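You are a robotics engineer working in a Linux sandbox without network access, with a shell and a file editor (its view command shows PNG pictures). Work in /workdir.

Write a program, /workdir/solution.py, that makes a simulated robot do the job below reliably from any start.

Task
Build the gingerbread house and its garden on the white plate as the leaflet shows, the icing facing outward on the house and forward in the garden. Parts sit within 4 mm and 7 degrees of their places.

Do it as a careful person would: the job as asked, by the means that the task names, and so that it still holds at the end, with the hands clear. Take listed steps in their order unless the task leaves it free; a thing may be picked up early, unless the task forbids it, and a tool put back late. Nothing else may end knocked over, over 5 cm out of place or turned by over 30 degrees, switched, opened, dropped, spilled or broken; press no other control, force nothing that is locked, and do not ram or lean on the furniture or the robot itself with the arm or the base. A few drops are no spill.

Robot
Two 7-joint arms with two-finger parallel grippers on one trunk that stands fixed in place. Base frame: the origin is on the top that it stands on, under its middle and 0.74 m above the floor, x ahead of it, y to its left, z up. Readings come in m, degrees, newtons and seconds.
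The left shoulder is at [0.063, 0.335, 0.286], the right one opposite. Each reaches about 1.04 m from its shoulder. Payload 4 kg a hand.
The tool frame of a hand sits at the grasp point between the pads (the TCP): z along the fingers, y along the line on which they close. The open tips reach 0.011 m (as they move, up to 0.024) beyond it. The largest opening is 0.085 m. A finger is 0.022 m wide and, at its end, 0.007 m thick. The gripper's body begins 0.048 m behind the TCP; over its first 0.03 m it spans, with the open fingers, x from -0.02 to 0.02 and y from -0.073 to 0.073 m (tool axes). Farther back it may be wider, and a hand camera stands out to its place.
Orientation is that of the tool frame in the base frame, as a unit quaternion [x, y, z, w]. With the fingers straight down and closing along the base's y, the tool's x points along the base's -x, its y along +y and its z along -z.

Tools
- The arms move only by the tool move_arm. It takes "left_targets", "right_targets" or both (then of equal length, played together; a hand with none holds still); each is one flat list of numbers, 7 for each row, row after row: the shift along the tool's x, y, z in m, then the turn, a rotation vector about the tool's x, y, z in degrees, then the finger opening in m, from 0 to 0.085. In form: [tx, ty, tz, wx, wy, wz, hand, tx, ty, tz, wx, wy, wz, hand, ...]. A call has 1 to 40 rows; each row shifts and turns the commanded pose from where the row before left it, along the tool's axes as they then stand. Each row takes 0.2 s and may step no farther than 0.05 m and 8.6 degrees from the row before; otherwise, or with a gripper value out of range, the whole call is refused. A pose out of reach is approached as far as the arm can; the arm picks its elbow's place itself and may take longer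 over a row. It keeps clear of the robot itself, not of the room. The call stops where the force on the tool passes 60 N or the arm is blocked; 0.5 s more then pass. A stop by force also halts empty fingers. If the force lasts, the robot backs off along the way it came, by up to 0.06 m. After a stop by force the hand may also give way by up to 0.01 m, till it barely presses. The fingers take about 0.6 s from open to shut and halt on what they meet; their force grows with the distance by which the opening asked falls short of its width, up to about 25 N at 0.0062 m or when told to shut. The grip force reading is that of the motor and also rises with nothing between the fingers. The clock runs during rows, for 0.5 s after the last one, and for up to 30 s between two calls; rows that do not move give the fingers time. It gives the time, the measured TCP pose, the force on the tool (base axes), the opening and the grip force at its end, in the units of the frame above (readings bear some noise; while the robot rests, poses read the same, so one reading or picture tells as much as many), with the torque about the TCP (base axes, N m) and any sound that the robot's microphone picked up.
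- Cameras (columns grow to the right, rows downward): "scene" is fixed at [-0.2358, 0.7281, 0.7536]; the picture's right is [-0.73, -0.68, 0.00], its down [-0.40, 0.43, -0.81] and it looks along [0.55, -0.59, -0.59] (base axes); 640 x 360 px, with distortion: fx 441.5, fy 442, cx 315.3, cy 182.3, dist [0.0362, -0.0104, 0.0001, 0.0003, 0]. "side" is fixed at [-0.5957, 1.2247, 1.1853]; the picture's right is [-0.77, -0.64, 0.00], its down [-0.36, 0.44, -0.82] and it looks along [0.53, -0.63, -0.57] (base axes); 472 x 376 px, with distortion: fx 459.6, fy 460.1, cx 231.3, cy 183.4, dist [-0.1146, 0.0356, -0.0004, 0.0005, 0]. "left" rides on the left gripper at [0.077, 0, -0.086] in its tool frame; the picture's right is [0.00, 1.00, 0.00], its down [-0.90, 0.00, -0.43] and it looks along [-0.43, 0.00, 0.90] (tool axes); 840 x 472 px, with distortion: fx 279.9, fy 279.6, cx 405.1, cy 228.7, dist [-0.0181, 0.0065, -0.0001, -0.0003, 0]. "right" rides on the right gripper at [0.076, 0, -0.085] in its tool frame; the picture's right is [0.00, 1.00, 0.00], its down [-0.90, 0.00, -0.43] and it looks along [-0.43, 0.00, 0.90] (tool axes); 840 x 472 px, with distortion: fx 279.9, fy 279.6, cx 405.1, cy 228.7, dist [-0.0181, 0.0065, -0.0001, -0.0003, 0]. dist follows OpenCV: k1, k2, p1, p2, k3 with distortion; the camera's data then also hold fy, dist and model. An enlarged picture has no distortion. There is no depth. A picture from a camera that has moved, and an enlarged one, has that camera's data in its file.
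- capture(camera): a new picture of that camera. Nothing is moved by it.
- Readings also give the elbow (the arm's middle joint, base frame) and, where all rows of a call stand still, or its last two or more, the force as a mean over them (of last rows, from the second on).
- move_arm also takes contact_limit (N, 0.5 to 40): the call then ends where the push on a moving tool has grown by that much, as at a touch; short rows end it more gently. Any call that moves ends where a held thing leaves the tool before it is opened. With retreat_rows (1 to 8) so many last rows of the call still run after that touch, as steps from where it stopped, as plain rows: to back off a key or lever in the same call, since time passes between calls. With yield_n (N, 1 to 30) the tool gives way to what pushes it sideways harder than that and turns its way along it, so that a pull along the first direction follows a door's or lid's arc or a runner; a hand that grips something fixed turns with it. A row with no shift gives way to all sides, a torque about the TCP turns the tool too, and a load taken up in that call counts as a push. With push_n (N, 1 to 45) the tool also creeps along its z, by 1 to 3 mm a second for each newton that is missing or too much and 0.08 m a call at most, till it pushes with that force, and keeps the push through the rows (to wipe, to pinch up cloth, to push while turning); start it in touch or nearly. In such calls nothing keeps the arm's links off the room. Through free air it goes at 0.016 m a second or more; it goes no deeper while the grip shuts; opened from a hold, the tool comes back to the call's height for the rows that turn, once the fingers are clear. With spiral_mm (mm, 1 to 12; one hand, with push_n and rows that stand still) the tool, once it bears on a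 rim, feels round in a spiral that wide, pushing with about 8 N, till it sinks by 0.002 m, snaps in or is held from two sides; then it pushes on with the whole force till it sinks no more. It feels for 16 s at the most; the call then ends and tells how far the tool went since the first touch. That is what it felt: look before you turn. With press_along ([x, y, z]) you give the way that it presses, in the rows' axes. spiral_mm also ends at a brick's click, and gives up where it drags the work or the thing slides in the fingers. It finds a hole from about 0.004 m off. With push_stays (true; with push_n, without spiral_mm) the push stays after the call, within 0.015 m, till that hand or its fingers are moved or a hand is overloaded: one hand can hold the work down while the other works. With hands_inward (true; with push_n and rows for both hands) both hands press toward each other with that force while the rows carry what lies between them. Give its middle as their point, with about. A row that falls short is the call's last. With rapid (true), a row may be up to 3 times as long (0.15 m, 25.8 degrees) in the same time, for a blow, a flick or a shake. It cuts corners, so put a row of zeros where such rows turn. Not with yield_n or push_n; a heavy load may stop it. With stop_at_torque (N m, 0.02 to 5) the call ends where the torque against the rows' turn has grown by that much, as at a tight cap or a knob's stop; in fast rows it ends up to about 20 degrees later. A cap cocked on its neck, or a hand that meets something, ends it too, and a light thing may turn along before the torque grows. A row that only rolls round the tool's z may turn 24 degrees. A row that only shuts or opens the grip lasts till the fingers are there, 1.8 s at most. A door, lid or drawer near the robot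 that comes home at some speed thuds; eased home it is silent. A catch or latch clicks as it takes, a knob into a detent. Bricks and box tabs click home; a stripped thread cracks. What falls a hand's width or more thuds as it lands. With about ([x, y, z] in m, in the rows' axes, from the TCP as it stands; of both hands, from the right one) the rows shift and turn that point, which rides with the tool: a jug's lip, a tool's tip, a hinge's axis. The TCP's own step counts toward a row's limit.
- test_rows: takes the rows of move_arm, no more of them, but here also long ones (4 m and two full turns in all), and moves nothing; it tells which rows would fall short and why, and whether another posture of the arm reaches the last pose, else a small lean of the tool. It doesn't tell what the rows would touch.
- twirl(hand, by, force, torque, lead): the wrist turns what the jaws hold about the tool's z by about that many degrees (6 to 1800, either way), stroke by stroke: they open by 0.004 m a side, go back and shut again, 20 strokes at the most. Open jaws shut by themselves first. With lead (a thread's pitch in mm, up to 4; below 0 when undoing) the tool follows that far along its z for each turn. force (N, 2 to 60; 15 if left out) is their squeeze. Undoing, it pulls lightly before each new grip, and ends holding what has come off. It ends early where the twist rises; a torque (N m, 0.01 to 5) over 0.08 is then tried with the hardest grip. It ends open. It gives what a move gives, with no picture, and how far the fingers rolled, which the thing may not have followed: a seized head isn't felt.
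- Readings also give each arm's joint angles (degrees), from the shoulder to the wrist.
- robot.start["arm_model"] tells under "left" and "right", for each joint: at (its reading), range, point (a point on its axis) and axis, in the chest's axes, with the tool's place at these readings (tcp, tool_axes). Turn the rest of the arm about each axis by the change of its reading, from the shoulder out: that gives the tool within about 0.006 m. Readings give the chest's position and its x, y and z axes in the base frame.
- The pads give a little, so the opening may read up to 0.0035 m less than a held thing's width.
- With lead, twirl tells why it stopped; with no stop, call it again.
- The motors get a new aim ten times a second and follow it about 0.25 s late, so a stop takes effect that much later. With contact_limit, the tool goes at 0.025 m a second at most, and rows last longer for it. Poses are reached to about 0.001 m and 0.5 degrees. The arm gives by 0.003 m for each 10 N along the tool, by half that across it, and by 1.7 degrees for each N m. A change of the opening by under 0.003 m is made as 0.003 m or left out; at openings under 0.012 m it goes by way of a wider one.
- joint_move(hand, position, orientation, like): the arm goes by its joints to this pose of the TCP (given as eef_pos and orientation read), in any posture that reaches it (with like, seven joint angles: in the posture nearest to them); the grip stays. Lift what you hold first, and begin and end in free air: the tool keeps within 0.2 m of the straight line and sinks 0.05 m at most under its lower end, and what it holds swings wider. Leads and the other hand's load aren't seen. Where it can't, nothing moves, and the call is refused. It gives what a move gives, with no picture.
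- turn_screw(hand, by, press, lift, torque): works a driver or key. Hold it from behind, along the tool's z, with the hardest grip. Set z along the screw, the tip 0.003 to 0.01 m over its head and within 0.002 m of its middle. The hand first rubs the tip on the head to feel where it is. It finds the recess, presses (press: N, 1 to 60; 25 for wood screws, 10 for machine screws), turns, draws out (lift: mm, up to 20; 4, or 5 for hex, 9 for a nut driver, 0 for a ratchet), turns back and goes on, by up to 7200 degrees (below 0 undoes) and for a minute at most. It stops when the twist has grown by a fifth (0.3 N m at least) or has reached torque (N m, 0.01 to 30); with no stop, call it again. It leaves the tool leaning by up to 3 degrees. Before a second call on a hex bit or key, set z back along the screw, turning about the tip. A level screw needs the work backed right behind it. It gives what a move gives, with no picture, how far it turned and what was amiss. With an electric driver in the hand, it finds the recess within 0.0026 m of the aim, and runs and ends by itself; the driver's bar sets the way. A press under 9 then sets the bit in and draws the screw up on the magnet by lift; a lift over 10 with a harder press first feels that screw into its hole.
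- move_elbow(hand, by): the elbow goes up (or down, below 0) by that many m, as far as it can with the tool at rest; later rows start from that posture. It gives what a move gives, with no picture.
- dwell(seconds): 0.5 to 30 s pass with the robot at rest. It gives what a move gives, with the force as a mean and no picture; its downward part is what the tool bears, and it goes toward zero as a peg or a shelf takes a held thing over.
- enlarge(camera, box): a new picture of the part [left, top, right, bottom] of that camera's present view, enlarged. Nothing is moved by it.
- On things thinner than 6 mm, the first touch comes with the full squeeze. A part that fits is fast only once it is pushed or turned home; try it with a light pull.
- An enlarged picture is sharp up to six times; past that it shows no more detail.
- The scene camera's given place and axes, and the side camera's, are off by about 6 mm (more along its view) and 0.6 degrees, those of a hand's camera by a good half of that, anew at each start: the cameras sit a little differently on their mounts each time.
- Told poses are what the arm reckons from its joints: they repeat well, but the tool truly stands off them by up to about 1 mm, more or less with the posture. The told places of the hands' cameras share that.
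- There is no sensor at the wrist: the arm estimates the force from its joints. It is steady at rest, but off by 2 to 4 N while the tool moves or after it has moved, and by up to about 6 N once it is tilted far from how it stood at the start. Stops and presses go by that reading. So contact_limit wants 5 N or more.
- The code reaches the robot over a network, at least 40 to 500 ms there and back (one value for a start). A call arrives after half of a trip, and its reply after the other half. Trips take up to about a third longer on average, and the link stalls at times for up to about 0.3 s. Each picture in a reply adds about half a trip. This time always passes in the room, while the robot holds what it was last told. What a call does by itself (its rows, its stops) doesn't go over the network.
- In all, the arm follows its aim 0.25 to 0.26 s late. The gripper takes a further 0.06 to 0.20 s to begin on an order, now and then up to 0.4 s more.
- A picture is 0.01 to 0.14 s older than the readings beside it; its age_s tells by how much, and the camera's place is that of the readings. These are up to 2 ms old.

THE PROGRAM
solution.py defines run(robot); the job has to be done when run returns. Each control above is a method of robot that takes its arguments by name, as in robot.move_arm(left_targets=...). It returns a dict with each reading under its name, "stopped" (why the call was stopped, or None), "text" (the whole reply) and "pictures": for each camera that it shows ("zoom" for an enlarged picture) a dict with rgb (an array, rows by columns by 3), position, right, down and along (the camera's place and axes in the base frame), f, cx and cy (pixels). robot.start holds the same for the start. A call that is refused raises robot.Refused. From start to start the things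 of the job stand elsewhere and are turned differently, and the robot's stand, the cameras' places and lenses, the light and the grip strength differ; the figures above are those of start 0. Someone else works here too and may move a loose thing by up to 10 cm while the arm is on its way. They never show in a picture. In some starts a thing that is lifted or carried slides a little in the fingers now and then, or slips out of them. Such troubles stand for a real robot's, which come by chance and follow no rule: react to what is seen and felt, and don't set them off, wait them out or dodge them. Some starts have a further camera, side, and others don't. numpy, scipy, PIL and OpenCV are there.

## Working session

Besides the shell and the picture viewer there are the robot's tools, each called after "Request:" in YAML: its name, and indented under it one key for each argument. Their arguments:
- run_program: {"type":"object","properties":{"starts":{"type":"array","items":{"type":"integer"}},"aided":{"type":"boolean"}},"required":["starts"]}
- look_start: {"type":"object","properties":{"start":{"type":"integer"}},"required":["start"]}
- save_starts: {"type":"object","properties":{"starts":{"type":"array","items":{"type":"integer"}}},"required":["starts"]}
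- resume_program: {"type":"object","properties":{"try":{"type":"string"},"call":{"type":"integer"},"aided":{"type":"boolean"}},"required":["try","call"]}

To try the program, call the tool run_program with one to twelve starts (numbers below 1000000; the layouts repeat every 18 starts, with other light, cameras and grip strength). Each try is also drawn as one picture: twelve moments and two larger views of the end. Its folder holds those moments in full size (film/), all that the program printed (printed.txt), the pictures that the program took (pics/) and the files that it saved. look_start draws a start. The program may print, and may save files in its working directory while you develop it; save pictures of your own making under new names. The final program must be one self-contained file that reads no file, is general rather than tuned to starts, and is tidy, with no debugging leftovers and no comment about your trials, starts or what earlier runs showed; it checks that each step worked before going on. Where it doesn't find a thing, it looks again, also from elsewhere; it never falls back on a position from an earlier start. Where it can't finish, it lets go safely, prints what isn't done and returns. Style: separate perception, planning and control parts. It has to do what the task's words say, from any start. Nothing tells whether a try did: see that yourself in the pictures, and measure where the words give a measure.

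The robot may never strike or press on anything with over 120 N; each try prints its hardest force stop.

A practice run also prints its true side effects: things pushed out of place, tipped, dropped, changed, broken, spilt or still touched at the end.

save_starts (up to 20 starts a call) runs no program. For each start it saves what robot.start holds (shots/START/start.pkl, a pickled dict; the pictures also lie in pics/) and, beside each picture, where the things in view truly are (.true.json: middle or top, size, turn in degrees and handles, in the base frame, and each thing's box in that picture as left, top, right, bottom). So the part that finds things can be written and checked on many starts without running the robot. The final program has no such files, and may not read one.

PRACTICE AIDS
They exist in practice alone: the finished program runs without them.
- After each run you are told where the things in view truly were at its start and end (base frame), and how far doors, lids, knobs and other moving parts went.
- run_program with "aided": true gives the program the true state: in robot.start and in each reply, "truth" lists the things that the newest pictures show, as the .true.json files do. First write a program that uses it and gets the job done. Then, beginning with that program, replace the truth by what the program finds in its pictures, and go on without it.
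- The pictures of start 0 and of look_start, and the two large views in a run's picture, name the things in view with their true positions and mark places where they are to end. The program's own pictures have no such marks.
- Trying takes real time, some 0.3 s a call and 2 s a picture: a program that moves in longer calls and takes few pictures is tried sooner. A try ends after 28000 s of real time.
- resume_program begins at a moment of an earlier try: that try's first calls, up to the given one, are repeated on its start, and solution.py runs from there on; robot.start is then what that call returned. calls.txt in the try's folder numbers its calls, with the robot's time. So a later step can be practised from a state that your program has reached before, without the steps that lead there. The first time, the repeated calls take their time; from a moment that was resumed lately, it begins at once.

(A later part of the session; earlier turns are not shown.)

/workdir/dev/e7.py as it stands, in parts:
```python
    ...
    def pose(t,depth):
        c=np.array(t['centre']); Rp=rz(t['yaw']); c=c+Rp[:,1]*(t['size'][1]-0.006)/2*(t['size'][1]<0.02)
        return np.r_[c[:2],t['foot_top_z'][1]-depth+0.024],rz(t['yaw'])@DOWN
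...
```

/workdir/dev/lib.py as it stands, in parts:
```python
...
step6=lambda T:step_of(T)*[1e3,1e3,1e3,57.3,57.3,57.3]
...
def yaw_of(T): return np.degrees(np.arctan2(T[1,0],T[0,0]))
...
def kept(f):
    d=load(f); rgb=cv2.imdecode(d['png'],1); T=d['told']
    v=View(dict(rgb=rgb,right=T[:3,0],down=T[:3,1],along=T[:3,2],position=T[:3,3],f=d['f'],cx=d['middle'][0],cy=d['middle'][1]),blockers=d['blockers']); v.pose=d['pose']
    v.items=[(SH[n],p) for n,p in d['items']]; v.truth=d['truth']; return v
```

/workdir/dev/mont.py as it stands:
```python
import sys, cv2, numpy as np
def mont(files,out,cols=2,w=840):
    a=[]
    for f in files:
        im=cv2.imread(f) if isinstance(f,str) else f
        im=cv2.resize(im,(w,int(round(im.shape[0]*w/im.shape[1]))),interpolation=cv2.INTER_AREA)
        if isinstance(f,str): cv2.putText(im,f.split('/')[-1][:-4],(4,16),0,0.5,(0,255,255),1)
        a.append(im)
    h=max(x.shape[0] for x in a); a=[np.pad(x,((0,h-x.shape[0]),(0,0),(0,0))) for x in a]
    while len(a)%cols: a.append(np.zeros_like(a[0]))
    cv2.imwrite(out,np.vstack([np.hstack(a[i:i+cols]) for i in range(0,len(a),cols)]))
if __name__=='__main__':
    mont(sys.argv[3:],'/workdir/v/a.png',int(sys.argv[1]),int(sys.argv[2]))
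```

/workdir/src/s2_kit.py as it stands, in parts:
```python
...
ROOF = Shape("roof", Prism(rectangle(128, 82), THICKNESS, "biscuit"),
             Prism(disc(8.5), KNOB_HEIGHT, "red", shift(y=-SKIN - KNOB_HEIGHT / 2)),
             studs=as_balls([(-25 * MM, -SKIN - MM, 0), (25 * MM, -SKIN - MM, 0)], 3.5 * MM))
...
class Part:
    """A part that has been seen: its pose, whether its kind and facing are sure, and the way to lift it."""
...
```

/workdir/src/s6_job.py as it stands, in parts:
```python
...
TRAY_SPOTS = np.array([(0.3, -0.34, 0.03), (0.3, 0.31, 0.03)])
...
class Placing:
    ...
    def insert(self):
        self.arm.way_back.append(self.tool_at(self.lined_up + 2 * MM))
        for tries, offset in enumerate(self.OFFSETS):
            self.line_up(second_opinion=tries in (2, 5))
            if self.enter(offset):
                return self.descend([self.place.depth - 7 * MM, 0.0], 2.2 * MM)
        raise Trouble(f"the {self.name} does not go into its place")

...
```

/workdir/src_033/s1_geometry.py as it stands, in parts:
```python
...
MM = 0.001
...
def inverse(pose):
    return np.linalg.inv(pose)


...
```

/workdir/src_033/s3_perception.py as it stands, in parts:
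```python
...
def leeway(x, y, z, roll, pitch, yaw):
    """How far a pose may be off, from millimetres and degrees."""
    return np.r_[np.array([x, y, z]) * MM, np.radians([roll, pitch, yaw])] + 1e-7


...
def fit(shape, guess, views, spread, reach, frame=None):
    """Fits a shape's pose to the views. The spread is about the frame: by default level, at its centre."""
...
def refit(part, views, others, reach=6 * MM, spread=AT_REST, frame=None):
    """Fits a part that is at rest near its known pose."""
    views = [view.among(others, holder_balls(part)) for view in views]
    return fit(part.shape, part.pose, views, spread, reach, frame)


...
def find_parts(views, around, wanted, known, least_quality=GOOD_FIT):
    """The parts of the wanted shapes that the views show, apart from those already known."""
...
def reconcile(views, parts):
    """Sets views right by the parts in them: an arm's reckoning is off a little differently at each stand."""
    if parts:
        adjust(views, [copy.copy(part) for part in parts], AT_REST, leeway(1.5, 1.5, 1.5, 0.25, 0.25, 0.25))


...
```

View /workdir/v/a.png

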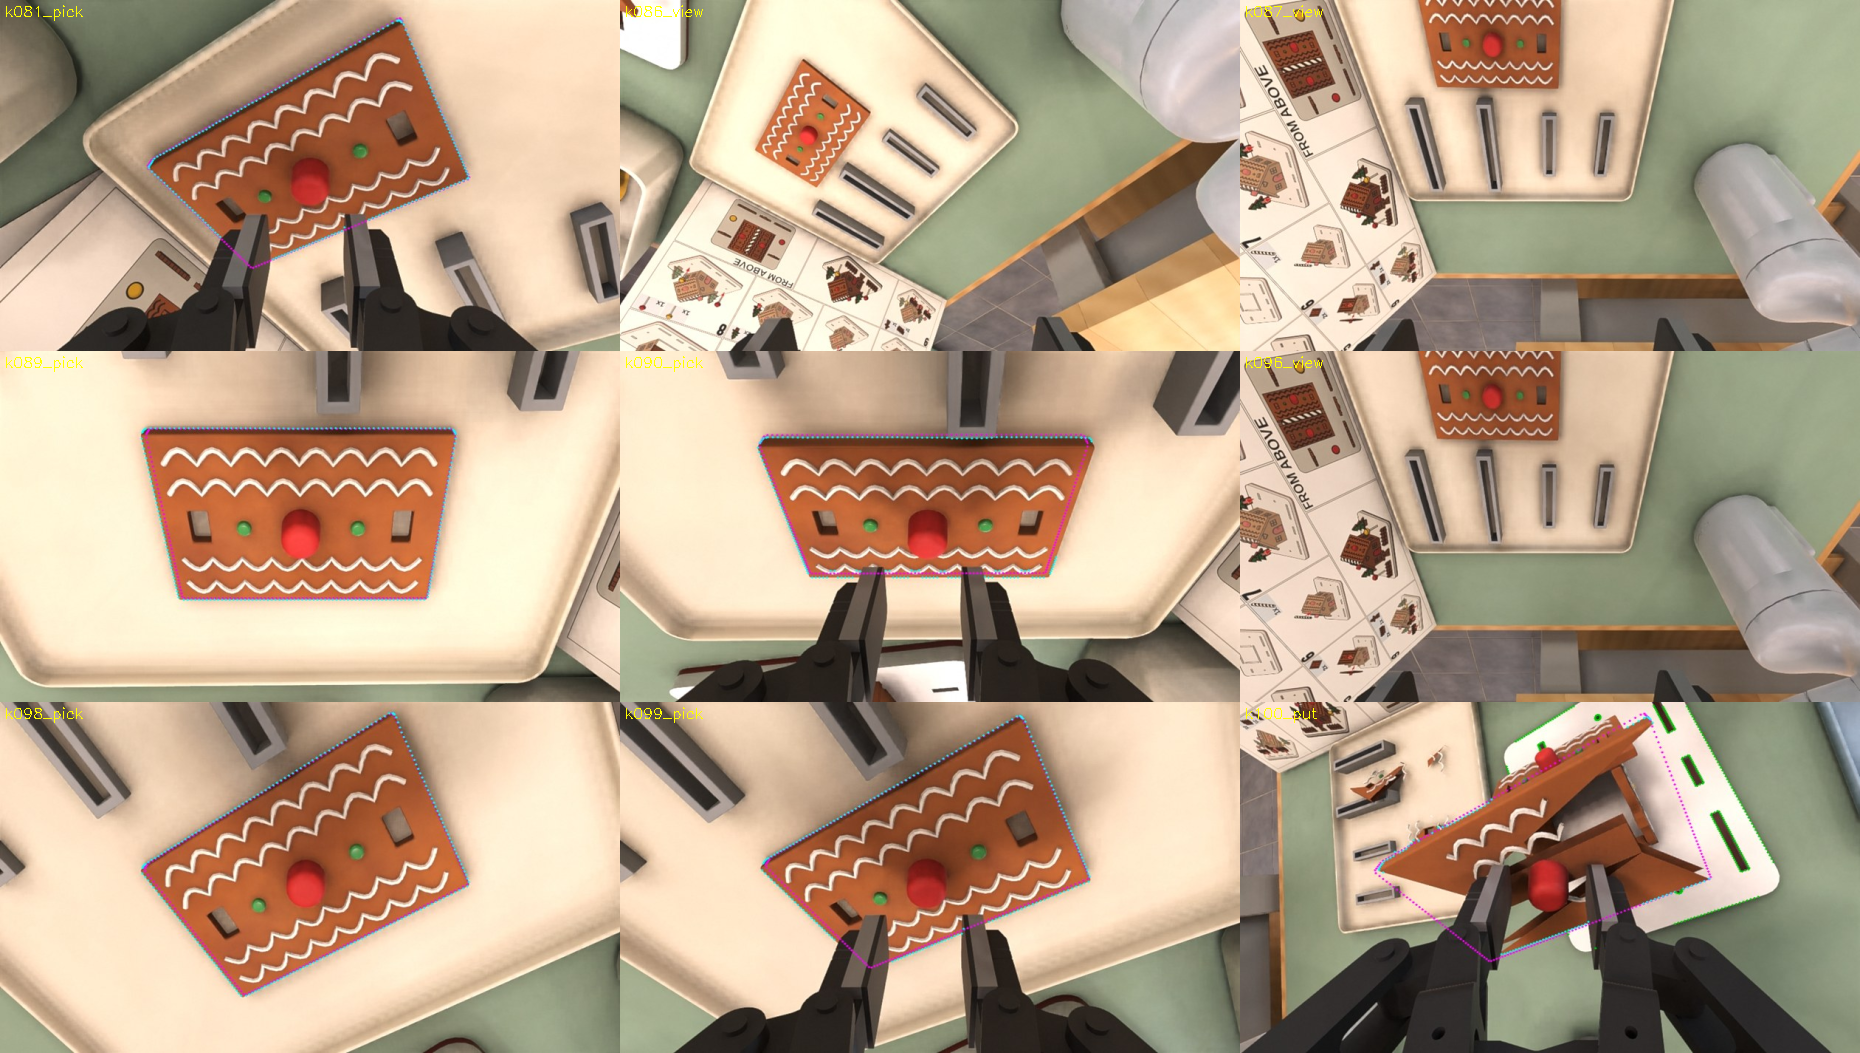

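```bash
cd /workdir && cat dev/lib.py | head -60; grep -n "AT_REST" src/*.py; grep -n "def leeway" -A6 src/*.py; sed -n 1,192p src/s3_perception.py
```

```text
import glob, pickle, sys, time, os
log=noted=keep=report_parts=lambda *a,**k:None
_D={}
step6=lambda T:step_of(T)*[1e3,1e3,1e3,57.3,57.3,57.3]
_d=os.path.dirname(os.path.abspath(__file__))+'/../src/'
for _f in sorted(glob.glob(_d+'s[0-9]*.py')): exec(compile(open(_f).read(),_f,'exec'))
np.set_printoptions(suppress=True,precision=2,linewidth=170)
def load(f): return pickle.load(open(f,'rb'))
DATA=sorted(glob.glob('/workdir/runs/01[12]_*'))
def truth(d,name): return [t for t in load(d+'/overw.pkl')['truth'] if t['name']==name]
def draw(view,items,scale=1,reach=0.001,blockers=None):
    im=cv2.resize(view.rgb.astype(np.uint8)[...,::-1],None,fx=scale,fy=scale,interpolation=cv2.INTER_CUBIC).copy()
    px=lambda P:np.round(((view.project(P)+.5)*scale-.5)*16).astype(int)
    for shape,pose in items:
        for c,p,n in shape.contours(transform(inverse(pose),view.eye)):
            if len(p):
                for u in px(transform(pose,p)): cv2.circle(im,tuple(int(v) for v in np.clip(u,-1e6,1e6)),12,(255,0,255),-1,cv2.LINE_AA,4)
        e=trace(view,shape,pose,reach)
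        for u in px(e.points+e.offsets[:,None]*e.normals): cv2.circle(im,tuple(int(v) for v in u),12,(255,255,0),-1,cv2.LINE_AA,4)
    return im
sys.path.insert(0,'/workdir/dev')
from mont import mont
def yaw_of(T): return np.degrees(np.arctan2(T[1,0],T[0,0]))
SH={p.shape.name:p.shape for p in ALL_PLACES}
def kept(f):
    d=load(f); rgb=cv2.imdecode(d['png'],1); T=d['told']
    v=View(dict(rgb=rgb,right=T[:3,0],down=T[:3,1],along=T[:3,2],position=T[:3,3],f=d['f'],cx=d['middle'][0],cy=d['middle'][1]),blockers=d['blockers']); v.pose=d['pose']
    v.items=[(SH[n],p) for n,p in d['items']]; v.truth=d['truth']; return v
src/s3_perception.py:14:AT_REST = leeway(8, 8, 0.1, 0.01, 0.01, 8)
src/s3_perception.py:359:def refit(part, views, others, reach=6 * MM, spread=AT_REST, frame=None):
src/s3_perception.py:434:        adjust(views, [copy.copy(part) for part in parts], AT_REST, leeway(1.5, 1.5, 1.5, 0.25, 0.25, 0.25))
src/s3_perception.py:9:def leeway(x, y, z, roll, pitch, yaw):
src/s3_perception.py-10-    """How far a pose may be off, from millimetres and degrees."""
src/s3_perception.py-11-    return np.r_[np.array([x, y, z]) * MM, np.radians([roll, pitch, yaw])] + 1e-7
src/s3_perception.py-12-
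src/s3_perception.py-13-
src/s3_perception.py-14-AT_REST = leeway(8, 8, 0.1, 0.01, 0.01, 8)
src/s3_perception.py-15-
# ==================================================================================================
# Perception
# ==================================================================================================

GOOD_FIT = 0.5
TONE_STEPS = {"top to side": (3.0, -3.0, 1.2), "side to base": (-2.5, 2.5, 0.0)}


def leeway(x, y, z, roll, pitch, yaw):
    """How far a pose may be off, from millimetres and degrees."""
    return np.r_[np.array([x, y, z]) * MM, np.radians([roll, pitch, yaw])] + 1e-7


AT_REST = leeway(8, 8, 0.1, 0.01, 0.01, 8)


class View:
    """An undistorted picture with its camera's pose and the known bodies that block its sight."""

    def __init__(self, picture, correction=np.eye(4), blockers=NO_BALLS):
        u, _, v = np.linalg.svd(np.column_stack([picture["right"], picture["down"], picture["along"]]))
        self.told = make_pose(u @ v, picture["position"])
        self.pose = self.told @ correction
        self.f, self.middle = picture["f"], np.array([picture["cx"], picture["cy"]])
        self.rgb = np.asarray(picture["rgb"], np.float32)
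        self.blockers, self.biscuits = blockers, NO_BALLS
        self.maps = colour_maps(self.rgb)

    def among(self, parts, blockers=NO_BALLS):
        """This view with other things in it that may hide what is looked for, or be mistaken for it."""
        view = copy.copy(self)
        bodies = join_balls([blockers] + [part.balls for part in parts]) + [0, 0, 0, MM]
        view.blockers = join_balls([self.blockers, bodies])
        view.biscuits = join_balls([part.balls for part in parts if part.shape in (ROOF, *UPRIGHT_BISCUITS)])
        return view

    @property
    def eye(self):
        return self.pose[:3, 3]

    def project(self, points):
        local = transform(inverse(self.pose), points)
        return self.f * local[..., :2] / np.maximum(local[..., 2:], 1e-3) + self.middle

    def pixel_size(self, points):
        return np.maximum(dot(points - self.eye, self.pose[:3, 2]), 0.01) / self.f

    def sample(self, image, points):
        """The image's values at a table of points; not a number outside the picture."""
        pixels = self.project(points).astype(np.float32)
        return cv2.remap(image, pixels, None, cv2.INTER_LINEAR, borderValue=(np.nan,) * 4)

    def shows(self, points):
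        pixels = self.project(points)
        inside = np.all((pixels > 4) & (pixels < np.array(self.rgb.shape[1::-1]) - 5), axis=1)
        return inside & ~hidden(points, self.eye, self.blockers)


def colour_maps(rgb):
    """How much each pixel looks like each of the kit's colours, whatever the brightness."""
    smooth = cv2.GaussianBlur(rgb, (0, 0), 0.8)
    red, green, blue = np.moveaxis(np.log(np.maximum(smooth - 0.6 * np.percentile(smooth, 0.3), 0) + 6), 2, 0)
    a, b = red - green, green - blue
    maps = {
        "brown": ramp(a, 0.25, 0.4) * ramp(b, 0.1, 0.22) * ramp(b - a, 0.35, 0.2) * ramp(a - b, 0.7, 0.5),
        "red": ramp(a - b, 0.4, 0.7) * ramp(b, -0.35, -0.2),
        "yellow": ramp(b - a, 0.35, 0.6) * ramp(a, -0.15, 0.0),
        "green": ramp(-a, 0.3, 0.5) * ramp(b, 0.2, 0.4),
        "white": smooth.min(2),
        "tone": np.log(cv2.GaussianBlur(rgb, (0, 0), 1.5) + 10),
    }
    maps["biscuit"] = np.maximum(maps["brown"], maps["green"])
    pale = ramp(np.hypot(a, b), 0.3, 0.15)
    surroundings = cv2.medianBlur(maps["white"].astype(np.uint8), 41) + 1.0
    maps["pale"] = (pale * ramp(maps["white"] / surroundings, 1.1, 1.3)).astype(np.float32)
    maps["striped"] = np.maximum(maps["red"], maps["pale"])
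    maps["striped"] = cv2.morphologyEx(maps["striped"], cv2.MORPH_CLOSE, np.ones((3, 3)))
    filled = np.max([maps[name] for name in ("biscuit", "red", "yellow")], axis=0)
    maps["solid"] = cv2.morphologyEx(filled, cv2.MORPH_CLOSE, np.ones((5, 5)))
    return maps


# ---- Fitting a shape to the edges in pictures ----

@dataclass
class Edges:
    """Silhouette points of a shape in one view, and how far out along their normals the edges lie."""
    points: np.ndarray
    normals: np.ndarray
    offsets: np.ndarray
    pixel: np.ndarray
    expected: int

    def matches(self):
        return int(np.sum(np.abs(self.offsets) < 0.35 * MM + self.pixel))


def step_strength(view, colour, ladder):
    """For each rung of each ladder of points, how clearly the colour ends there."""
    def either_side(values):
        return (values[:, :-6] + values[:, 1:-5]) / 2, (values[:, 5:-1] + values[:, 6:]) / 2

    if colour == "stick":
        inner, outer = either_side(view.sample(view.maps["tone"], ladder))
        change = np.abs(inner - outer).max(2)
        return 0.35 * np.sqrt(change / 0.06) * ramp(np.ptp(inner, axis=2), 0.35, 0.25)
    if colour in TONE_STEPS:
        inner, outer = either_side(view.sample(view.maps["tone"], ladder))
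        return (inner - outer) @ TONE_STEPS[colour]
    inner, outer = either_side(view.sample(view.maps[colour], ladder))
    if colour == "white":
        return 1.6 * (inner - outer) / (np.fmax.reduce(inner, axis=1, keepdims=True) + 1)
    return inner - outer


def find_edges(view, colour, points, normals, reach):
    """Offsets along the normals at which the colour ends; not a number where it doesn't."""
    def ladder(steps):
        return points[:, None] + (steps * pixel[:, None])[..., None] * normals[:, None]

    pixel = view.pixel_size(points)
    rungs = int(np.clip(np.ceil(reach / np.median(pixel)), 2, 80))
    steps = np.arange(-rungs - 4, rungs + 5)
    strength = np.nan_to_num(step_strength(view, colour, ladder(steps)))
    best = np.argmax(strength - 0.3 * np.abs(steps[3:-3]) / rungs * strength.max(1, keepdims=True), axis=1)
    found = strength[np.arange(len(points)), best] > 0.35
    offsets = steps[3:-3][best].astype(float)
    for _ in range(2):
        rgb = view.sample(view.rgb, ladder(offsets[:, None] + np.arange(-4, 5)))
        inner, outer = rgb[:, :2].mean(1, keepdims=True), rgb[:, -2:].mean(1, keepdims=True)
        share = dot(rgb[:, 2:-2] - outer, inner - outer) / (dot(inner - outer, inner - outer) + 1)
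        offsets += np.nan_to_num(np.clip(share, 0, 1).sum(1) - 2.5)
    return np.where(found, offsets * pixel, np.nan)


def trace(view, shape, pose, reach):
    points, normals, offsets = [np.zeros((0, 3))], [np.zeros((0, 3))], [np.zeros(0)]
    for colour, local_points, local_normals in shape.contours(transform(inverse(pose), view.eye)):
        where, outward = transform(pose, local_points), local_normals @ pose[:3, :3].T
        seen = view.shows(where)
        if colour == "biscuit":
            seen &= ~hidden(where + MM * outward, view.eye, view.biscuits, behind=0.3)
        if seen.any():
            points.append(where[seen])
            normals.append(outward[seen])
            offsets.append(find_edges(view, colour, where[seen], outward[seen], reach))
    points, normals, offsets = map(np.concatenate, (points, normals, offsets))
    found = np.isfinite(offsets)
    return Edges(points[found], normals[found], offsets[found], view.pixel_size(points[found]), len(points))


def levers(edges, frame):
    """How the edges move along their normals for a small step expressed in a frame."""
    axes = frame[:3, :3]
    return np.hstack([edges.normals @ axes, np.cross(edges.points - frame[:3, 3], edges.normals) @ axes])


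def robust_step(traces, jacobians, so_far, spread, reach):
    """The step that best explains the offsets, given a prior; each view's edges may swell a little."""
    pixel = np.concatenate([edges.pixel for edges in traces])
    offsets = np.concatenate([edges.offsets for edges in traces]) / pixel
    swell = np.repeat(np.eye(len(traces)), [len(edges.pixel) for edges in traces], axis=0)
    design = np.hstack([np.vstack(jacobians) / pixel[:, None], swell])
    stiffness = np.r_[spread, np.full(len(traces), 0.2)] ** -2.0
    pull = -stiffness * np.r_[so_far, np.zeros(len(traces))]
    step = np.zeros(design.shape[1])
    for tolerance in (0.8, 0.5, 0.3, 0.2):
        scale = np.maximum(tolerance * reach / pixel, 0.6)
        weighted = design.T / (1 + ((offsets - design @ step) / scale) ** 2) ** 2
        step = np.linalg.solve(weighted @ design + np.diag(stiffness), weighted @ offsets + pull)
    return step[:len(spread)]


def narrowing(reach):
    return np.r_[reach, np.geomspace(reach, 0.8 * MM, 2 + int(np.log2(reach / (0.8 * MM)) * 1.3))]


@dataclass
class Fit:
    pose: np.ndarray
    traces: list

    @property
    def in_sight(self):
        return sum(edges.expected for edges in self.traces)

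    @property
    def quality(self):
        """The share of the silhouette in sight that lies on an edge."""
        return sum(edges.matches() for edges in self.traces) / max(self.in_sight, 20)
```

```bash
cd /workdir && sed -n 236,350p src/s3_perception.py; sed -n 386,460p src/s3_perception.py; sed -n 304,345p src/s4_planning.py
```

```text
# ---- Searching for things ----

def find_plate(view, around, built):
    """The plate's pose from its pattern of dark slots, within 0.4 m of a point and with what is built on it."""
    pitch = 2.5 * MM
    xs, ys = (middle + np.arange(-160, 161) * pitch for middle in around[:2])
    above = view.sample(view.maps["white"], grid(xs, ys, [PLATE_TOP]).reshape(len(xs), len(ys), 3))
    above = cv2.GaussianBlur(np.log(np.nan_to_num(above, nan=np.nanmedian(above)) + 20), (0, 0), 0.8)
    inner, outer = (PLATE.rim[::2] + side * 3.5 * MM * PLATE.rim_normals[::2] for side in (-1, 1))
    peaks = []
    for yaw in range(0, 360, 3):
        kernel = np.zeros((141, 141), np.float32)
        for points, weight in ((inner, 1), (outer, -1)):
            cells = np.round(transform(turn("z", yaw), points) / pitch).astype(int) + 70
            np.add.at(kernel, (cells[:, 0], cells[:, 1]), weight)
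        score = cv2.filter2D(above, -1, kernel, borderType=cv2.BORDER_REPLICATE)
        i, j = np.unravel_index(np.argmax(score), score.shape)
        peaks.append((score[i, j], shift(xs[i], ys[j], PLATE_TOP) @ turn("z", yaw)))
    guesses = [pose for _, pose in sorted(peaks, key=lambda peak: -peak[0])[:6]]
    found = best_of(fit(PLATE, guess, [view.among(parts_on(guess, built))], leeway(20, 20, 6, 0.5, 0.5, 5), 6 * MM)
                    for guess in guesses)
    return Fit(levelled(found.pose, [shift(z=PLATE_TOP)]), found.traces)


def register(view, plate, near):
    """The plate's pose as one view shows it, most exactly near a point; None if it is not there any more."""
    found = fit(PLATE, plate, [view], leeway(1.5, 1.5, 1, 0.15, 0.15, 0.4), 3 * MM, shift(*near[:2], PLATE_TOP))
    log('   plate q %.2f n %d' % (found.quality, found.in_sight), step6(inverse(plate) @ found.pose))  #DBG
    _D['plate_trace'] = found.traces[0]  #DBG
    if found.quality > (0.8 if found.in_sight < 30 else 0.5):
        return found.pose
    return plate if found.in_sight < 60 else None


def parts_on(plate, built):
    return [Part(place.shape, plate @ pose) for place, pose in built.items()]


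def levelled(pose, rests):
    """The pose with the height and the lean of the resting pose that is most like it."""
    rest = min(rests, key=lambda rest: length(rest[2] - pose[2]) + 20 * abs(rest[2, 3] - pose[2, 3]))
    turned = pose[:3, :3] @ rest[:3, :3].T
    yaw = np.degrees(np.arctan2(turned[1, 0] - turned[0, 1], turned[0, 0] + turned[1, 1]))
    return make_pose(turn("z", yaw)[:3, :3] @ rest[:3, :3], np.r_[pose[:2, 3], rest[2, 3]])


class Hull:
    """Level slices of the space over the table, marked where all views show a colour."""
    PITCH, RISE, CELLS = 2 * MM, 3 * MM, 171
    SEEN_AS = {"biscuit": "solid", "stick": "pale"}

    def __init__(self, views, around):
        self.views, self.slices = views, {}
        self.xs, self.ys = (middle + np.arange(-self.CELLS, self.CELLS + 1) * self.PITCH for middle in around[:2])

    def slice(self, colour, height):
        key = self.SEEN_AS.get(colour, colour), round(height / self.RISE)
        if key not in self.slices:
            points = grid(self.xs, self.ys, [key[1] * self.RISE]).reshape(len(self.xs), len(self.ys), 3)
            seen = np.array([view.sample(view.maps[key[0]], points) for view in self.views])
            least = np.sort(seen, axis=0)[:2]
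            self.slices[key] = np.nan_to_num(0.75 * least[0] + 0.25 * least[1])
        return self.slices[key]

    def candidates(self, shape, rest, count):
        """The poses, each a resting pose turned and shifted over the table, that suit the slices best."""
        probes = probes_of(shape, rest)
        anchor = probes[0][1]
        marked = self.slice(probes[0][0], anchor[2]) > 0.6
        cells = np.argwhere(marked[46:-46, 46:-46]) + 46
        yaws = np.arange(0, 360 if shape in LOLLIPOPS or shape.foot and rest[2, 2] < 0.5 else 180, 5)
        turns = np.array([turn("z", yaw)[:2, :2] for yaw in yaws])
        score = np.zeros((len(cells), len(yaws)), np.float32)
        for colour, point, weight in probes:
            offset = np.round(turns @ (point - anchor)[:2] / self.PITCH).astype(int)
            score += weight * self.slice(colour, point[2])[cells[:, :1] + offset[:, 0], cells[:, 1:] + offset[:, 1]]
        poses = []
        while len(poses) < count and score.size and score.max() > 0.35:
            i, j = np.unravel_index(np.argmax(score), score.shape)
            where = shift(self.xs[cells[i, 0]], self.ys[cells[i, 1]])
            poses.append(where @ turn("z", yaws[j]) @ shift(-anchor[0], -anchor[1]) @ rest)
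            score[np.linalg.norm(cells - cells[i], axis=1) * self.PITCH < 22 * MM] = 0
        return poses


def probes_of(shape, rest):
    """Weighted points that should, or should not, show a colour; the first is the most central."""
    probes = []
    floor = TRAY_FLOOR + HOLDER_HEIGHT if len(holder_balls(Part(shape, rest))) else -1.0
    around = np.array([direction(azimuth, 0) for azimuth in range(0, 360, 45)])
    for solid in shape.solids:
        balls = move_balls(rest, solid.balls())
        balls = balls[balls[:, 2] > floor]
        inner = balls[np.argsort(np.linalg.norm(balls[:, :3] - balls[:, :3].mean(0), axis=1)), :3]
        outer = (inner[:, None] + (balls[0, 3] + 6 * MM) * around).reshape(-1, 3)
        outer = outer[cKDTree(inner).query(outer)[0] > balls[0, 3] + 5 * MM]
        for points, weight in ((inner, 1.0), (outer, -0.7)):
            points = points[np.linspace(0, len(points) - 1, min(len(points), 50)).astype(int)]
            probes += [(solid.colour, point, weight / len(points) / len(shape.solids)) for point in points]
    return probes


def resting_poses(shape):
    """The ways in which a part stands on its tray, or lies there, on the table or on the plate."""
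    floors = [shift(z=height) for height in (TRAY_FLOOR, 0.0, PLATE_TOP)]
    if shape is ROOF:
        return [floor @ shift(z=SKIN) @ turn("x", -90) for floor in floors]
    if shape is CANDY:
        return [shift(z=height + CANDY_RADIUS) for height in (CANDY_RESTS, TRAY_FLOOR, 0.0)]
    if shape in LOLLIPOPS:
        return [floor @ shift(z=2.7 * MM) @ turn("y", 81.5) for floor in floors] + floors[:1]
    return floors[:1]


def holder_balls(part):
    return np.mean(samples, axis=0) if samples else None


def identify(part, views, others):
    """Turns a biscuit's frame so that its icing is toward -y and tells the gables apart, if the views allow."""
    if part.shape not in UPRIGHT_BISCUITS:
        return part
    front, back = (face_colours(part, views, others, side) for side in (-1, 1))
    iced = [0.05 if face is None else face[0] for face in (front, back)]
    if abs(iced[0] - iced[1]) < 0.035:
        return None
    pose, face = (part.pose, front) if iced[0] > iced[1] else (part.pose @ turn("z", 180), back)
    if part.shape not in (WINDOW_GABLE, DOOR_GABLE):
        return Part(part.shape, pose)
    if face is None or abs(face[1] - face[2]) < 0.015:
        return None
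    return Part(DOOR_GABLE if face[1] > face[2] else WINDOW_GABLE, pose)


def has_stripes(part, views):
    """Whether a candy stick shows both red and white in every view that it is in."""
    axis = part.balls[None, :, :3]
    shares = [[np.mean(view.sample(view.maps[name], axis) > 0.4) for name in ("red", "pale")]
              for view in views if view.shows(axis[0]).all()]
    return bool(shares) and np.min(np.median(shares, axis=0)) > 0.12


def find_parts(views, around, wanted, known, least_quality=GOOD_FIT):
    """The parts of the wanted shapes that the views show, apart from those already known."""
    hull, proposals, parts = Hull(views, around), [], []
    for shape in dict.fromkeys(WINDOW_GABLE if shape is DOOR_GABLE else shape for shape in wanted):
        for rest in resting_poses(shape):
            proposals += [(shape, refit(Part(shape, pose), views, [], spread=leeway(8, 8, 1.2, 0.7, 0.7, 8)))
                          for pose in hull.candidates(shape, rest, 6)]
    for shape, alone in sorted(proposals, key=lambda proposal: -proposal[1].quality):
        part, others = Part(shape, levelled(alone.pose, resting_poses(shape))), [*known, *parts]
        if alone.quality > 0.3 and not any(overlap(part, other) for other in others):
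            found = refit(part, views, others, 3 * MM)
            part.pose = found.pose
            part.quality = found.quality  #DBG
            if found.quality > least_quality and found.in_sight > alone.in_sight / 2:
                parts += [part] * bool(shape is not CANDY or has_stripes(part, views))
    return parts


def reconcile(views, parts):
    """Sets views right by the parts in them: an arm's reckoning is off a little differently at each stand."""
    if parts:
        adjust(views, [copy.copy(part) for part in parts], AT_REST, leeway(1.5, 1.5, 1.5, 0.25, 0.25, 0.25))


def overlap(part, other):
    return np.mean(cKDTree(other.balls[:, :3]).query(part.balls[:, :3])[0] < 5 * MM) > 0.15


def find_clutter(views, part, others):
    """Holders and rests near a part that lies on a tray: all that every view shows in a colour unlike the floor's."""
    x, y, _ = part.centre
    points = grid(span(x - 0.07, x + 0.07, 2 * MM), span(y - 0.07, y + 0.07, 2 * MM), [TRAY_FLOOR + 10 * MM])
    own, unlike = part.balls + [0, 0, 0, 2 * MM], []
    for view in views:
        tones = view.sample(view.maps["tone"], points[None])[0]
        tones[~view.among(others).shows(points) | hidden(points, view.eye, own, behind=0.03)] = np.nan
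        tints = tones - tones.mean(1, keepdims=True)
        unlike.append(np.ptp(tints - np.nanmedian(tints, axis=0), axis=1))
    marked = (np.fmin.reduce(unlike) > 0.13) & (np.isfinite(unlike).sum(0) > 1)
    return as_balls(points[marked] + 2 * MM * UP, 2.5 * MM)


def grasps_of(part):
    """The grasps that suit a part's shape and come more or less from above."""
    shape, grasps = part.shape, []
    for x, z in FACE_SPOTS.get(shape, []):
        for tilt in span(-55, 55, 5):
            grasps += pinches(shift(x * MM, 0, z * MM), tilt, FACE_GRIP, 9 * MM, abs(x) / 12)
    if shape is MAN:
        for tilt in span(-30, 30, 7.5):
            depth = min(6.5 * MM, low_corner_depth(9 * MM, tilt))
            grasps += pinches(shift(z=59.5 * MM) @ turn("z", 90), tilt, HEAD_GRIP, depth)
    if shape is ROOF:
        for azimuth, tilt in itertools.product(range(0, 180, 30), span(-40, 40, 10)):
            frame = shift(y=-SKIN - 9 * MM) @ turn("x", 90) @ turn("z", azimuth)
            grasps += pinches(frame, tilt, KNOB_GRIP, low_corner_depth(6.5 * MM, tilt), abs(tilt) / 20)
    if shape is CANDY:
        for roll, tilt in itertools.product(span(-45, 45, 15), span(-30, 30, 10)):
            grasps += pinches(turn("x", roll), tilt, CANDY_GRIP, low_corner_depth(3 * MM, tilt), abs(tilt) / 20)
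    if shape in LOLLIPOPS and not part.lies:
        for azimuth, tilt in itertools.product(range(0, 360, 30), (0, 15, 25, 35)):
            grasps += pinches(shift(z=BALL_HEIGHT) @ turn("z", azimuth), tilt, BALL_GRIP, 6 * MM)
    elif shape in LOLLIPOPS:
        tilts = (35, 45, 55, 65, 82, 97, 112)
        for azimuth, tilt, skew in itertools.product(range(0, 360, 15), tilts, span(-30, 30, 15)):
            frame, sideways = turn("z", azimuth) @ turn("y", tilt) @ turn("z", skew), 4 * MM * (tilt < 60)
            grasps += pinches(shift(z=BALL_HEIGHT) @ frame, 0, BALL_GRIP, 5 * MM, abs(skew) / 15, sideways)
            if tilt > 80 and skew == 0:
                grasps += pinches(shift(z=35 * MM) @ frame, 0, STICK_GRIP, 3 * MM, 3.0)
    rises = part.pose[2, :3] @ np.array([grasp.tool[:3, :3] for grasp in grasps])
    steepest = 0.4 if shape in LOLLIPOPS else 0.75
    return [grasp for grasp, (_, y, z) in zip(grasps, rises) if z < -0.55 and abs(y) < steepest]


def symmetries_of(shape):
    """The turns in a part's own frame that leave it looking the same."""
    if shape is ROOF:
        return [np.eye(4), turn("y", 180)]
    if shape is CANDY:
        return [turn("z", end) @ turn("x", roll) for end in (0, 180) for roll in span(-45, 45, 15)]
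    if shape in LOLLIPOPS:
        return [turn("z", yaw) for yaw in range(0, 360, 15)]
    return [np.eye(4)]
```

```bash
cd /workdir && cat > dev/t_roof.py <<'EOF'
import sys; sys.path.insert(0,'/workdir/dev')
from lib import *
d='/workdir/runs/034_start123/'
import glob
K=lambda n: kept(glob.glob(d+'k%03d_*.pkl'%n)[0])
def show(tag,f): print(tag,'q %.2f'%f.quality,f.pose[:3,3]/MM,'normal',-f.pose[:3,1]*57.3,'yaw %.1f'%yaw_of(f.pose))
for grp in ([80],[81],[80,81],[89],[90],[89,90],[98],[99],[98,99]):
    vs=[K(n) for n in grp]; g=vs[-1].items[0][1]
    print(grp,'was',g[:3,3]/MM)
    show('   free',fit(ROOF,g,vs,leeway(8,8,8,4,4,8),6*MM))
g=K(99).items[0][1]
for grp in ([86,87,88],[95,96,97]):
    show(str(grp),fit(ROOF,g,[K(n) for n in grp],leeway(8,8,8,4,4,8),6*MM))
EOF
python3 dev/t_roof.py; grep -n "^39[89]\|^40[0-3]" runs/034_start123/calls.txt | cut -c1-400; grep -A6 "c400\] STOPPED" runs/034_start123/log.txt | cut -c1-400 | head -3
```

```text
[80] was [412.08 146.96   8.37]
   free q 1.00 [412.25 147.36   7.25] normal [-0.28  0.29 57.3 ] yaw -0.1
[81] was [412.05 147.07   8.24]
   free q 0.99 [412.09 147.7    7.5 ] normal [-0.16  0.52 57.3 ] yaw -0.1
[80, 81] was [412.05 147.07   8.24]
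   free q 0.99 [412.11 147.26   7.99] normal [ 0.08  0.55 57.3 ] yaw 0.0
[89] was [354.41 173.26   3.55]
   free q 1.00 [353.64 175.05   7.54] normal [ 0.02 -0.12 57.3 ] yaw -0.7
[90] was [352.71 173.08   3.69]
   free q 1.00 [353.73 174.42   7.53] normal [-0.03 -0.1  57.3 ] yaw -0.7
[89, 90] was [352.71 173.08   3.69]
   free q 1.00 [353.6  175.08   7.94] normal [-0.26 -0.22 57.3 ] yaw -0.6
[98] was [353.44 173.95   3.7 ]
   free q 1.00 [353.58 175.1    7.55] normal [ 0.12 -0.21 57.3 ] yaw -0.8
[99] was [353.72 173.56   3.79]
   free q 0.99 [353.78 174.88   7.32] normal [-0.02 -0.32 57.3 ] yaw -0.7
[98, 99] was [353.72 173.56   3.79]
   free q 1.00 [353.73 175.08   7.66] normal [-0.12 -0.49 57.3 ] yaw -0.7
[86, 87, 88] q 0.76 [354.56 174.     7.54] normal [ 0.26 -0.36 57.3 ] yaw -0.7
[95, 96, 97] q 0.76 [354.63 174.29   7.76] normal [ 0.01 -0.36 57.3 ] yaw -0.6
398:398 826.9 s enlarge
399:399 828.2 s move_arm
400:400 830.6 s move_arm
401:401 831.5 s move_arm
402:402 833.7 s move_arm
403:403 835.2 s move_arm
[ 831 c400] STOPPED left stopped in row 2 (left hand): the force on the tool changed by as much as was asked; the commanded pose now lies on the row's line, as far along as the tool got [ 0.5 -0.5  1.3]
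[ 832 c401]   at grasp [ 0.14  0.22 -2.28 -0.09 -0.07 -0.16]
[ 834 c402]    grip 18.3 -> 35.2 19.7 N
```

```bash
cd /workdir && cat > dev/t_roof2.py <<'EOF'
import sys; sys.path.insert(0,'/workdir/dev')
from lib import *
d='/workdir/runs/034_start123/'
import glob
K=lambda n: kept(glob.glob(d+'k%03d_*.pkl'%n)[0])
stale=Part(ROOF,K(81).items[0][1])
for rec in (False,True):
    vs=[K(n) for n in (86,87,88)]; before=[v.pose.copy() for v in vs]
    print('stale q',refit(stale,vs,[],6*MM).quality, refit(stale,vs,[],3*MM).quality)
    if rec: reconcile(vs,[stale])
    print('reconciled' if rec else 'raw',[step6(inverse(b)@v.pose) for b,v in zip(before,vs)])
    for p in find_parts(vs,TRAY_SPOTS[1],[ROOF],[]): print('   ',p.pose[:3,3]/MM,p.quality)
EOF
python3 dev/t_roof2.py; grep -h "at grasp" runs/03[34]_*/log.txt | sed 's/.*\[\(.*\)\]/\1/' | python3 -c "
import sys,numpy as np
a=np.array([l.split() for l in sys.stdin],float); print(len(a),np.sort(a[:,2])[:8],np.sort(a[:,2])[-4:], np.sort(np.linalg.norm(a[:,:3],axis=1))[-8:])"
grep -h " grip " runs/03[34]_*/log.txt | sed 's/.*grip \(.*\) -> \(.*\) \(.*\) N/\1 \2 \3/' | python3 -c "
import sys,numpy as np
a=np.array([l.split() for l in sys.stdin],float); print(len(a),np.sort(a[:,1]-a[:,0])[-14:], np.sort(a[:,2])[-14:])"; grep -n "OPEN_BY\|BACK_OFF\|FINGER_TIP" src/s4_planning.py | head; grep -n "class World" -A62 src/s4_planning.py
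```

```text
stale q 0.1349206349206349 0.09
raw [array([-0.,  0.,  0., -0.,  0.,  0.]), array([ 0., -0.,  0.,  0.,  0., -0.]), array([ 0.,  0.,  0., -0., -0.,  0.])]
    [354.45 173.86   8.39] 0.7547826086956522
stale q 0.1349206349206349 0.09
reconciled [array([-0.19,  0.42,  0.1 , -0.08, -0.03, -0.04]), array([-1.56, -0.45, -0.47,  0.12, -0.26, -0.15]), array([-0.41,  1.9 ,  0.91, -0.42, -0.13,  0.09])]
    [357.72 174.65   3.48] 0.609375
356 [-2.28 -0.76 -0.69 -0.65 -0.6  -0.47 -0.46 -0.45] [1.07 1.19 1.29 1.34] [1.10118118 1.20074977 1.20573629 1.21383689 1.44516435 1.44585615
 1.75803868 2.29486383]
1996 [ 1.2  1.2  1.2  1.2  1.3  1.3  1.3  1.3 16.9 16.9 16.9 16.9 16.9 16.9] [ 4.4  4.6  4.6  4.6  4.7  4.7  4.7  5.  18.9 19.7 20.1 20.1 20.2 20.4]
5:FINGER_TIP = 24 * MM
7:OPEN_BY = 9 * MM
8:BACK_OFF = 45 * MM
19:    half, tip = opening / MM / 2, FINGER_TIP / MM - 13 * (max(opening - 10 * MM, 0) / (75 * MM)) ** 2
294:        spot = np.array([flip * sideways, 0.0, FINGER_TIP - depth])
361:    hand = hand_balls(grasps[0].grip.width + OPEN_BY)
362:    backed, raised = tools @ shift(z=-BACK_OFF), shifted(tools, 30 * MM * way_out)
137:class World:
138-    """What is known of the table. Each arm keeps its own pose of the plate, as the two differ slightly."""
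139-
140-    def __init__(self, arms):
141-        self.arms, self.plates = arms, {}
142-        self.loose, self.built = [], {}
143-        self.clutter, self.vacant = NO_BALLS, []
144-        self.far_edge = 0.4
145-        self.failed = []
146-
147-    def other(self, arm):
148-        return self.arms[1 - self.arms.index(arm)]
149-
150-    def parts(self, arm, but=None):
151-        return [part for part in self.loose if part is not but] + parts_on(self.plates.get(arm), self.built)
152-
153-    def open_places(self):
154-        """The empty places of the first step of the leaflet that has any."""
155-        steps = ([place for place in step if place not in self.built] for step in LEAFLET)
156-        return next(filter(None, steps), [])
157-
158-    def lacking(self):
159-        """The shapes that are still needed but are neither in a hand nor known to lie anywhere."""
160-        at_hand = [part for part in self.loose + [arm.held for arm in self.arms] if part and part.sure]
161-        needed = Counter(place.shape for place in ALL_PLACES if place not in self.built)
162-        return list(needed - Counter(part.shape for part in at_hand))
163-
164-    def adopt(self, arm, part):
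165-        """Notes a part that has been found: as built if it sits in a place of its own, else as loose."""
166-        pose = inverse(self.plates[arm]) @ part.pose
167-        for place in ALL_PLACES:
168-            if place.shape is part.shape and part.sure and place not in self.built and place.holds(pose):
169-                self.built[place] = pose
170-                return
171-        self.loose.append(part)
172-
173-    def obstacles(self, arm, but=None, other_postures=None):
174-        """All that an arm must avoid but one part; the other arm counts in the given postures or as it stands."""
175-        balls = [part.balls for part in self.parts(arm, but)]
176-        balls += [self.clutter, MAST, self.other(arm).balls(other_postures)]
177-        floor = min(TRAY_FLOOR, np.min(but.balls[:, 2] - but.balls[:, 3])) if but else TRAY_FLOOR
178-        return Obstacles(join_balls(balls), arm.kinematics.column, self.far_edge, floor)
179-
180-
181-def plan_routes(kinematics, start, goal, in_tool, obstacles):
182-    """Lists of postures that lead from start to goal through free air by straight joint motion, simplest first."""
183-    def room(first, last):
184-        steps = np.linspace(first, last, 2 + int(np.degrees(np.abs(last - first).max()) / 3))
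185-        return obstacles.room(kinematics.body(steps, in_tool)).min()
186-
187-    needed = min(room(start, start), room(goal, goal), 0.0) - 6 * MM
188-    ends = kinematics.forward(np.array([start, goal]))[0]
189-    lifts = [kinematics.solve(shifted(ends, rise * UP)) for rise in (0.06, 0.14)]
190-    first, last = ([[]] + [[joints[i]] for joints, margin in lifts if margin[i] > 2] for i in (0, 1))
191-    rests = [np.r_[base, REST[1:6], roll] for base in (REST[0], start[0], goal[0]) for roll in (start[6], goal[6])]
192-    for middle in [[]] + [[posture] for posture in rests]:
193-        routes = ([start, *before, *middle, *after, goal] for before, after in itertools.product(first, last))
194-        free = (route for route in routes if all(room(a, b) >= needed for a, b in zip(route, route[1:])))
195-        yield from itertools.islice(free, 1)
196-
197-
198-# ---- Views ----
199-
```

```bash
cd /workdir && awk '/== window gable/{c++} /== side wall/{exit} c>=1' runs/034_start126/log.txt | grep "part q\|  h \|enter\|TROUBLE\|watcher" | sed 's/\[(.*)\] //; s/ F \[.*//' | cut -c13-170
```

```text
 watcher True [ 0.2  -0.05  0.16]
  part q 0.93 [ 1.91 -0.2   0.44  0.39 -0.08 -0.12] from seat [  1.91  -0.38 152.92   0.33  -0.36   0.06]
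  part q 0.95 [-1.26 -0.21  0.08 -0.34  0.09  0.1 ] from seat [-1.81  0.55 27.4   0.04  0.07  0.26]
  part q 0.91 [-0.22  0.72  0.05  0.32  0.05  0.15] from seat [-0.47  0.22 14.82 -0.2  -0.13 -0.07]
   h 12.5 lag -0.6 push -1.0 [ 0.83  0.07 -0.58 -0.04 -0.13 -0.07]
   h 9.9 lag 1.7 push 3.8 [-0.6  -0.87  1.71 -0.2   0.03 -0.07]
  part q 0.82 [ 0.03 -0.72  0.12 -0.17 -0.13 -0.26] from seat [-0.65 -1.6  11.62 -0.39 -0.1  -0.34]
 enter rise 3.9 far 4.4
  part q 0.90 [-0.49  0.02  0.66 -0.07  0.1   0.05] from seat [-0.38  0.6  14.91  0.02  0.17  0.19]
   h 12.5 lag -0.1 push -0.9 [ 0.32 -0.19 -0.1   0.02  0.17  0.19]
   h 9.9 lag 0.3 push 1.6 [0.65 0.12 0.3  0.02 0.   0.19]
   h 7.9 lag 0.3 push 2.1 [ 0.02 -0.28  0.3   0.02  0.17  0.19]
  part q 0.86 [ 8.42  0.15  0.15  0.05 -4.91 -0.17] from seat [ 8.32 -0.02  8.21  0.08 -4.75  0.03]
 enter rise 4.6 far 9.2
 watcher True [ 0.2  -0.05  0.16]
  part q 0.86 [ 0.67 -0.05 -0.45  0.06 -0.3   0.39] from seat [ 1.03  0.37 14.35  0.21 -0.23  0.37]
   h 12.5 lag 0.1 push 0.2 [ 0.44  0.97  0.05  0.11 -0.31 -0.11]
   h 9.9 lag 1.1 push 3.7 [ 0.17  0.41  1.05  0.03 -0.23 -0.11]
  part q 0.91 [-2.02  0.08 -0.26  0.05  1.31 -0.42] from seat [-1.98  0.65 10.61  0.1   1.09 -0.54]
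 enter rise 3.7 far 4.2
   part q 0.93 [-0.71  0.85  0.36  0.15  0.24  0.42] from seat [-1.21  0.21 14.72  0.1   0.5   0.36]
    h 12.5 lag -0.8 push -1.6 [ 0.44  0.25 -0.8   0.01 -0.07 -0.04]
    h 9.9 lag 0.3 push 2.3 [ 0.14 -0.18  0.3  -0.15 -0.07 -0.03]
    h 7.9 lag 0.6 push 1.9 [ 0.54 -0.27  0.6  -0.15 -0.07 -0.03]
   part q 0.88 [-6.47 -0.02 -0.26  0.27  3.78 -0.16] from seat [-6.08 -0.15  8.36  0.12  3.7  -0.19]
  enter rise 3.6 far 6.6
   part q 0.90 [ 0.38 -0.58  0.64 -0.31  0.13  0.09] from seat [-0.56 -0.12 14.96 -0.13  0.32 -0.1 ]
    h 12.5 lag -0.3 push -0.2 [-0.7  -0.81 -0.35 -0.13  0.32 -0.1 ]
    h 9.9 lag 1.8 push 3.6 [-0.64 -0.39  1.75  0.03 -0.   -0.1 ]
   part q 0.90 [-0.25 -0.34 -0.43 -0.16 -0.06 -0.17] from seat [-0.82 -0.97 11.32 -0.11 -0.03 -0.26]
  enter rise 3.4 far 3.6
  watcher True [ 0.18 -0.18  0.2 ]
   part q 0.86 [-1.64  0.78  0.27  0.43  0.01  0.19] from seat [-0.65  0.82 14.85  0.7   0.26  0.28]
    h 12.5 lag -0.2 push 1.6 [-0.16  0.62 -0.15  0.3   0.02 -0.21]
    h 9.9 lag 0.4 push 1.8 [ 0.13  0.72  0.45  0.3   0.02 -0.21]
    h 7.9 lag 0.1 push 2.5 [ 0.36 -0.06  0.15 -0.19 -0.14 -0.21]
   part q 0.86 [ 9.8  -0.01  0.59 -0.24 -4.95 -0.11] from seat [10.09 -0.15  8.57 -0.42 -5.15 -0.36]
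  enter rise 5.2 far 11.0
   part q 0.84 [0.21 0.5  0.19 0.27 0.   0.36] from seat [ 0.89  0.17 14.41  0.02 -0.1   0.41]
    h 12.5 lag -0.1 push 0.9 [ 0.6   0.5  -0.09  0.08 -0.18 -0.08]
    h 9.9 lag 1.1 push 3.0 [ 0.07  0.4   1.11  0.08 -0.01 -0.08]
   part q 0.85 [-2.46  0.08  0.11  0.28  1.29  0.07] from seat [-2.15  0.57 11.01  0.36  1.27 -0.01]
  enter rise 4.3 far 4.9
   part q 0.85 [-0.01  0.75 -0.54  0.05  0.25 -0.13] from seat [-0.71  0.33 14.    0.09  0.37  0.11]
    h 12.5 lag -0.3 push 0.1 [-0.42  0.04 -0.3   0.09  0.37  0.11]
    h 9.9 lag 0.7 push 0.8 [-0.72 -0.26  0.7   0.09  0.37  0.11]
    h 7.9 lag 0.6 push 2.3 [-0.72  0.05  0.6   0.09  0.37  0.11]
   part q 0.77 [-5.08 -0.31 -0.24  0.14  2.99  0.02] from seat [-5.92 -0.26  8.32  0.23  3.35  0.14]
  enter rise 3.3 far 6.4
   part q 0.91 [-0.65 -0.32  0.74 -0.23  0.28 -0.17] from seat [-0.64 -0.16 14.88 -0.33  0.37 -0.5 ]
    h 12.5 lag -0.4 push 1.0 [-0.55  0.33 -0.43 -0.08 -0.03 -0.01]
    h 9.9 lag 1.9 push 4.7 [-0.11 -0.93  1.87 -0.17  0.05 -0.01]
   part q 0.74 [ 0.11  0.56 -0.84  0.33 -0.14  0.19] from seat [ 0.08 -0.33 10.99  0.18 -0.07  0.17]
  enter rise 3.1 far 3.1
TROUBLE the window gable does not go into its place
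  watcher True [0.17 0.   0.28]
   part q 0.87 [-0.75 -0.97  0.89 -0.22  0.2  -0.44] from seat [ -0.93   2.4  153.15   0.09   0.16  -0.27]
   part q 0.88 [ 0.52  1.29 -0.55  0.26 -0.07  0.15] from seat [ 0.54 -0.02 26.72 -0.03 -0.15  0.54]
   part q 0.71 [-0.51 -1.82 -0.06 -0.59  0.17 -0.59] from seat [-0.25 -1.41 14.26 -0.61 -0.02 -0.63]
    h 12.5 lag -0.6 push -0.7 [ 0.16  0.05 -0.56 -0.05  0.23 -0.15]
    h 9.9 lag -0.5 push 0.5 [ 0.12 -0.01 -0.46  0.12 -0.09 -0.23]
    h 7.9 lag 0.1 push 0.7 [ 0.11  0.19  0.14  0.12 -0.09 -0.23]
   part q 0.93 [ 0.06 -0.24 -0.03 -0.3  -0.04  0.29] from seat [ 0.2  -0.2   8.09 -0.17 -0.13  0.07]
  enter rise 0.2 far 0.3
    h 4.5 lag 0.3 push 0.0 [-0.06 -0.26  0.32  0.13 -0.08  0.19]
    h 0.6 lag 0.3 push -0.1 [-0.06  0.05  0.32  0.13 -0.08  0.19]
   part q 0.91 [0.16 0.24 0.07 0.04 0.03 0.19] from seat [0.13 0.09 0.1  0.06 0.02 0.18]
```

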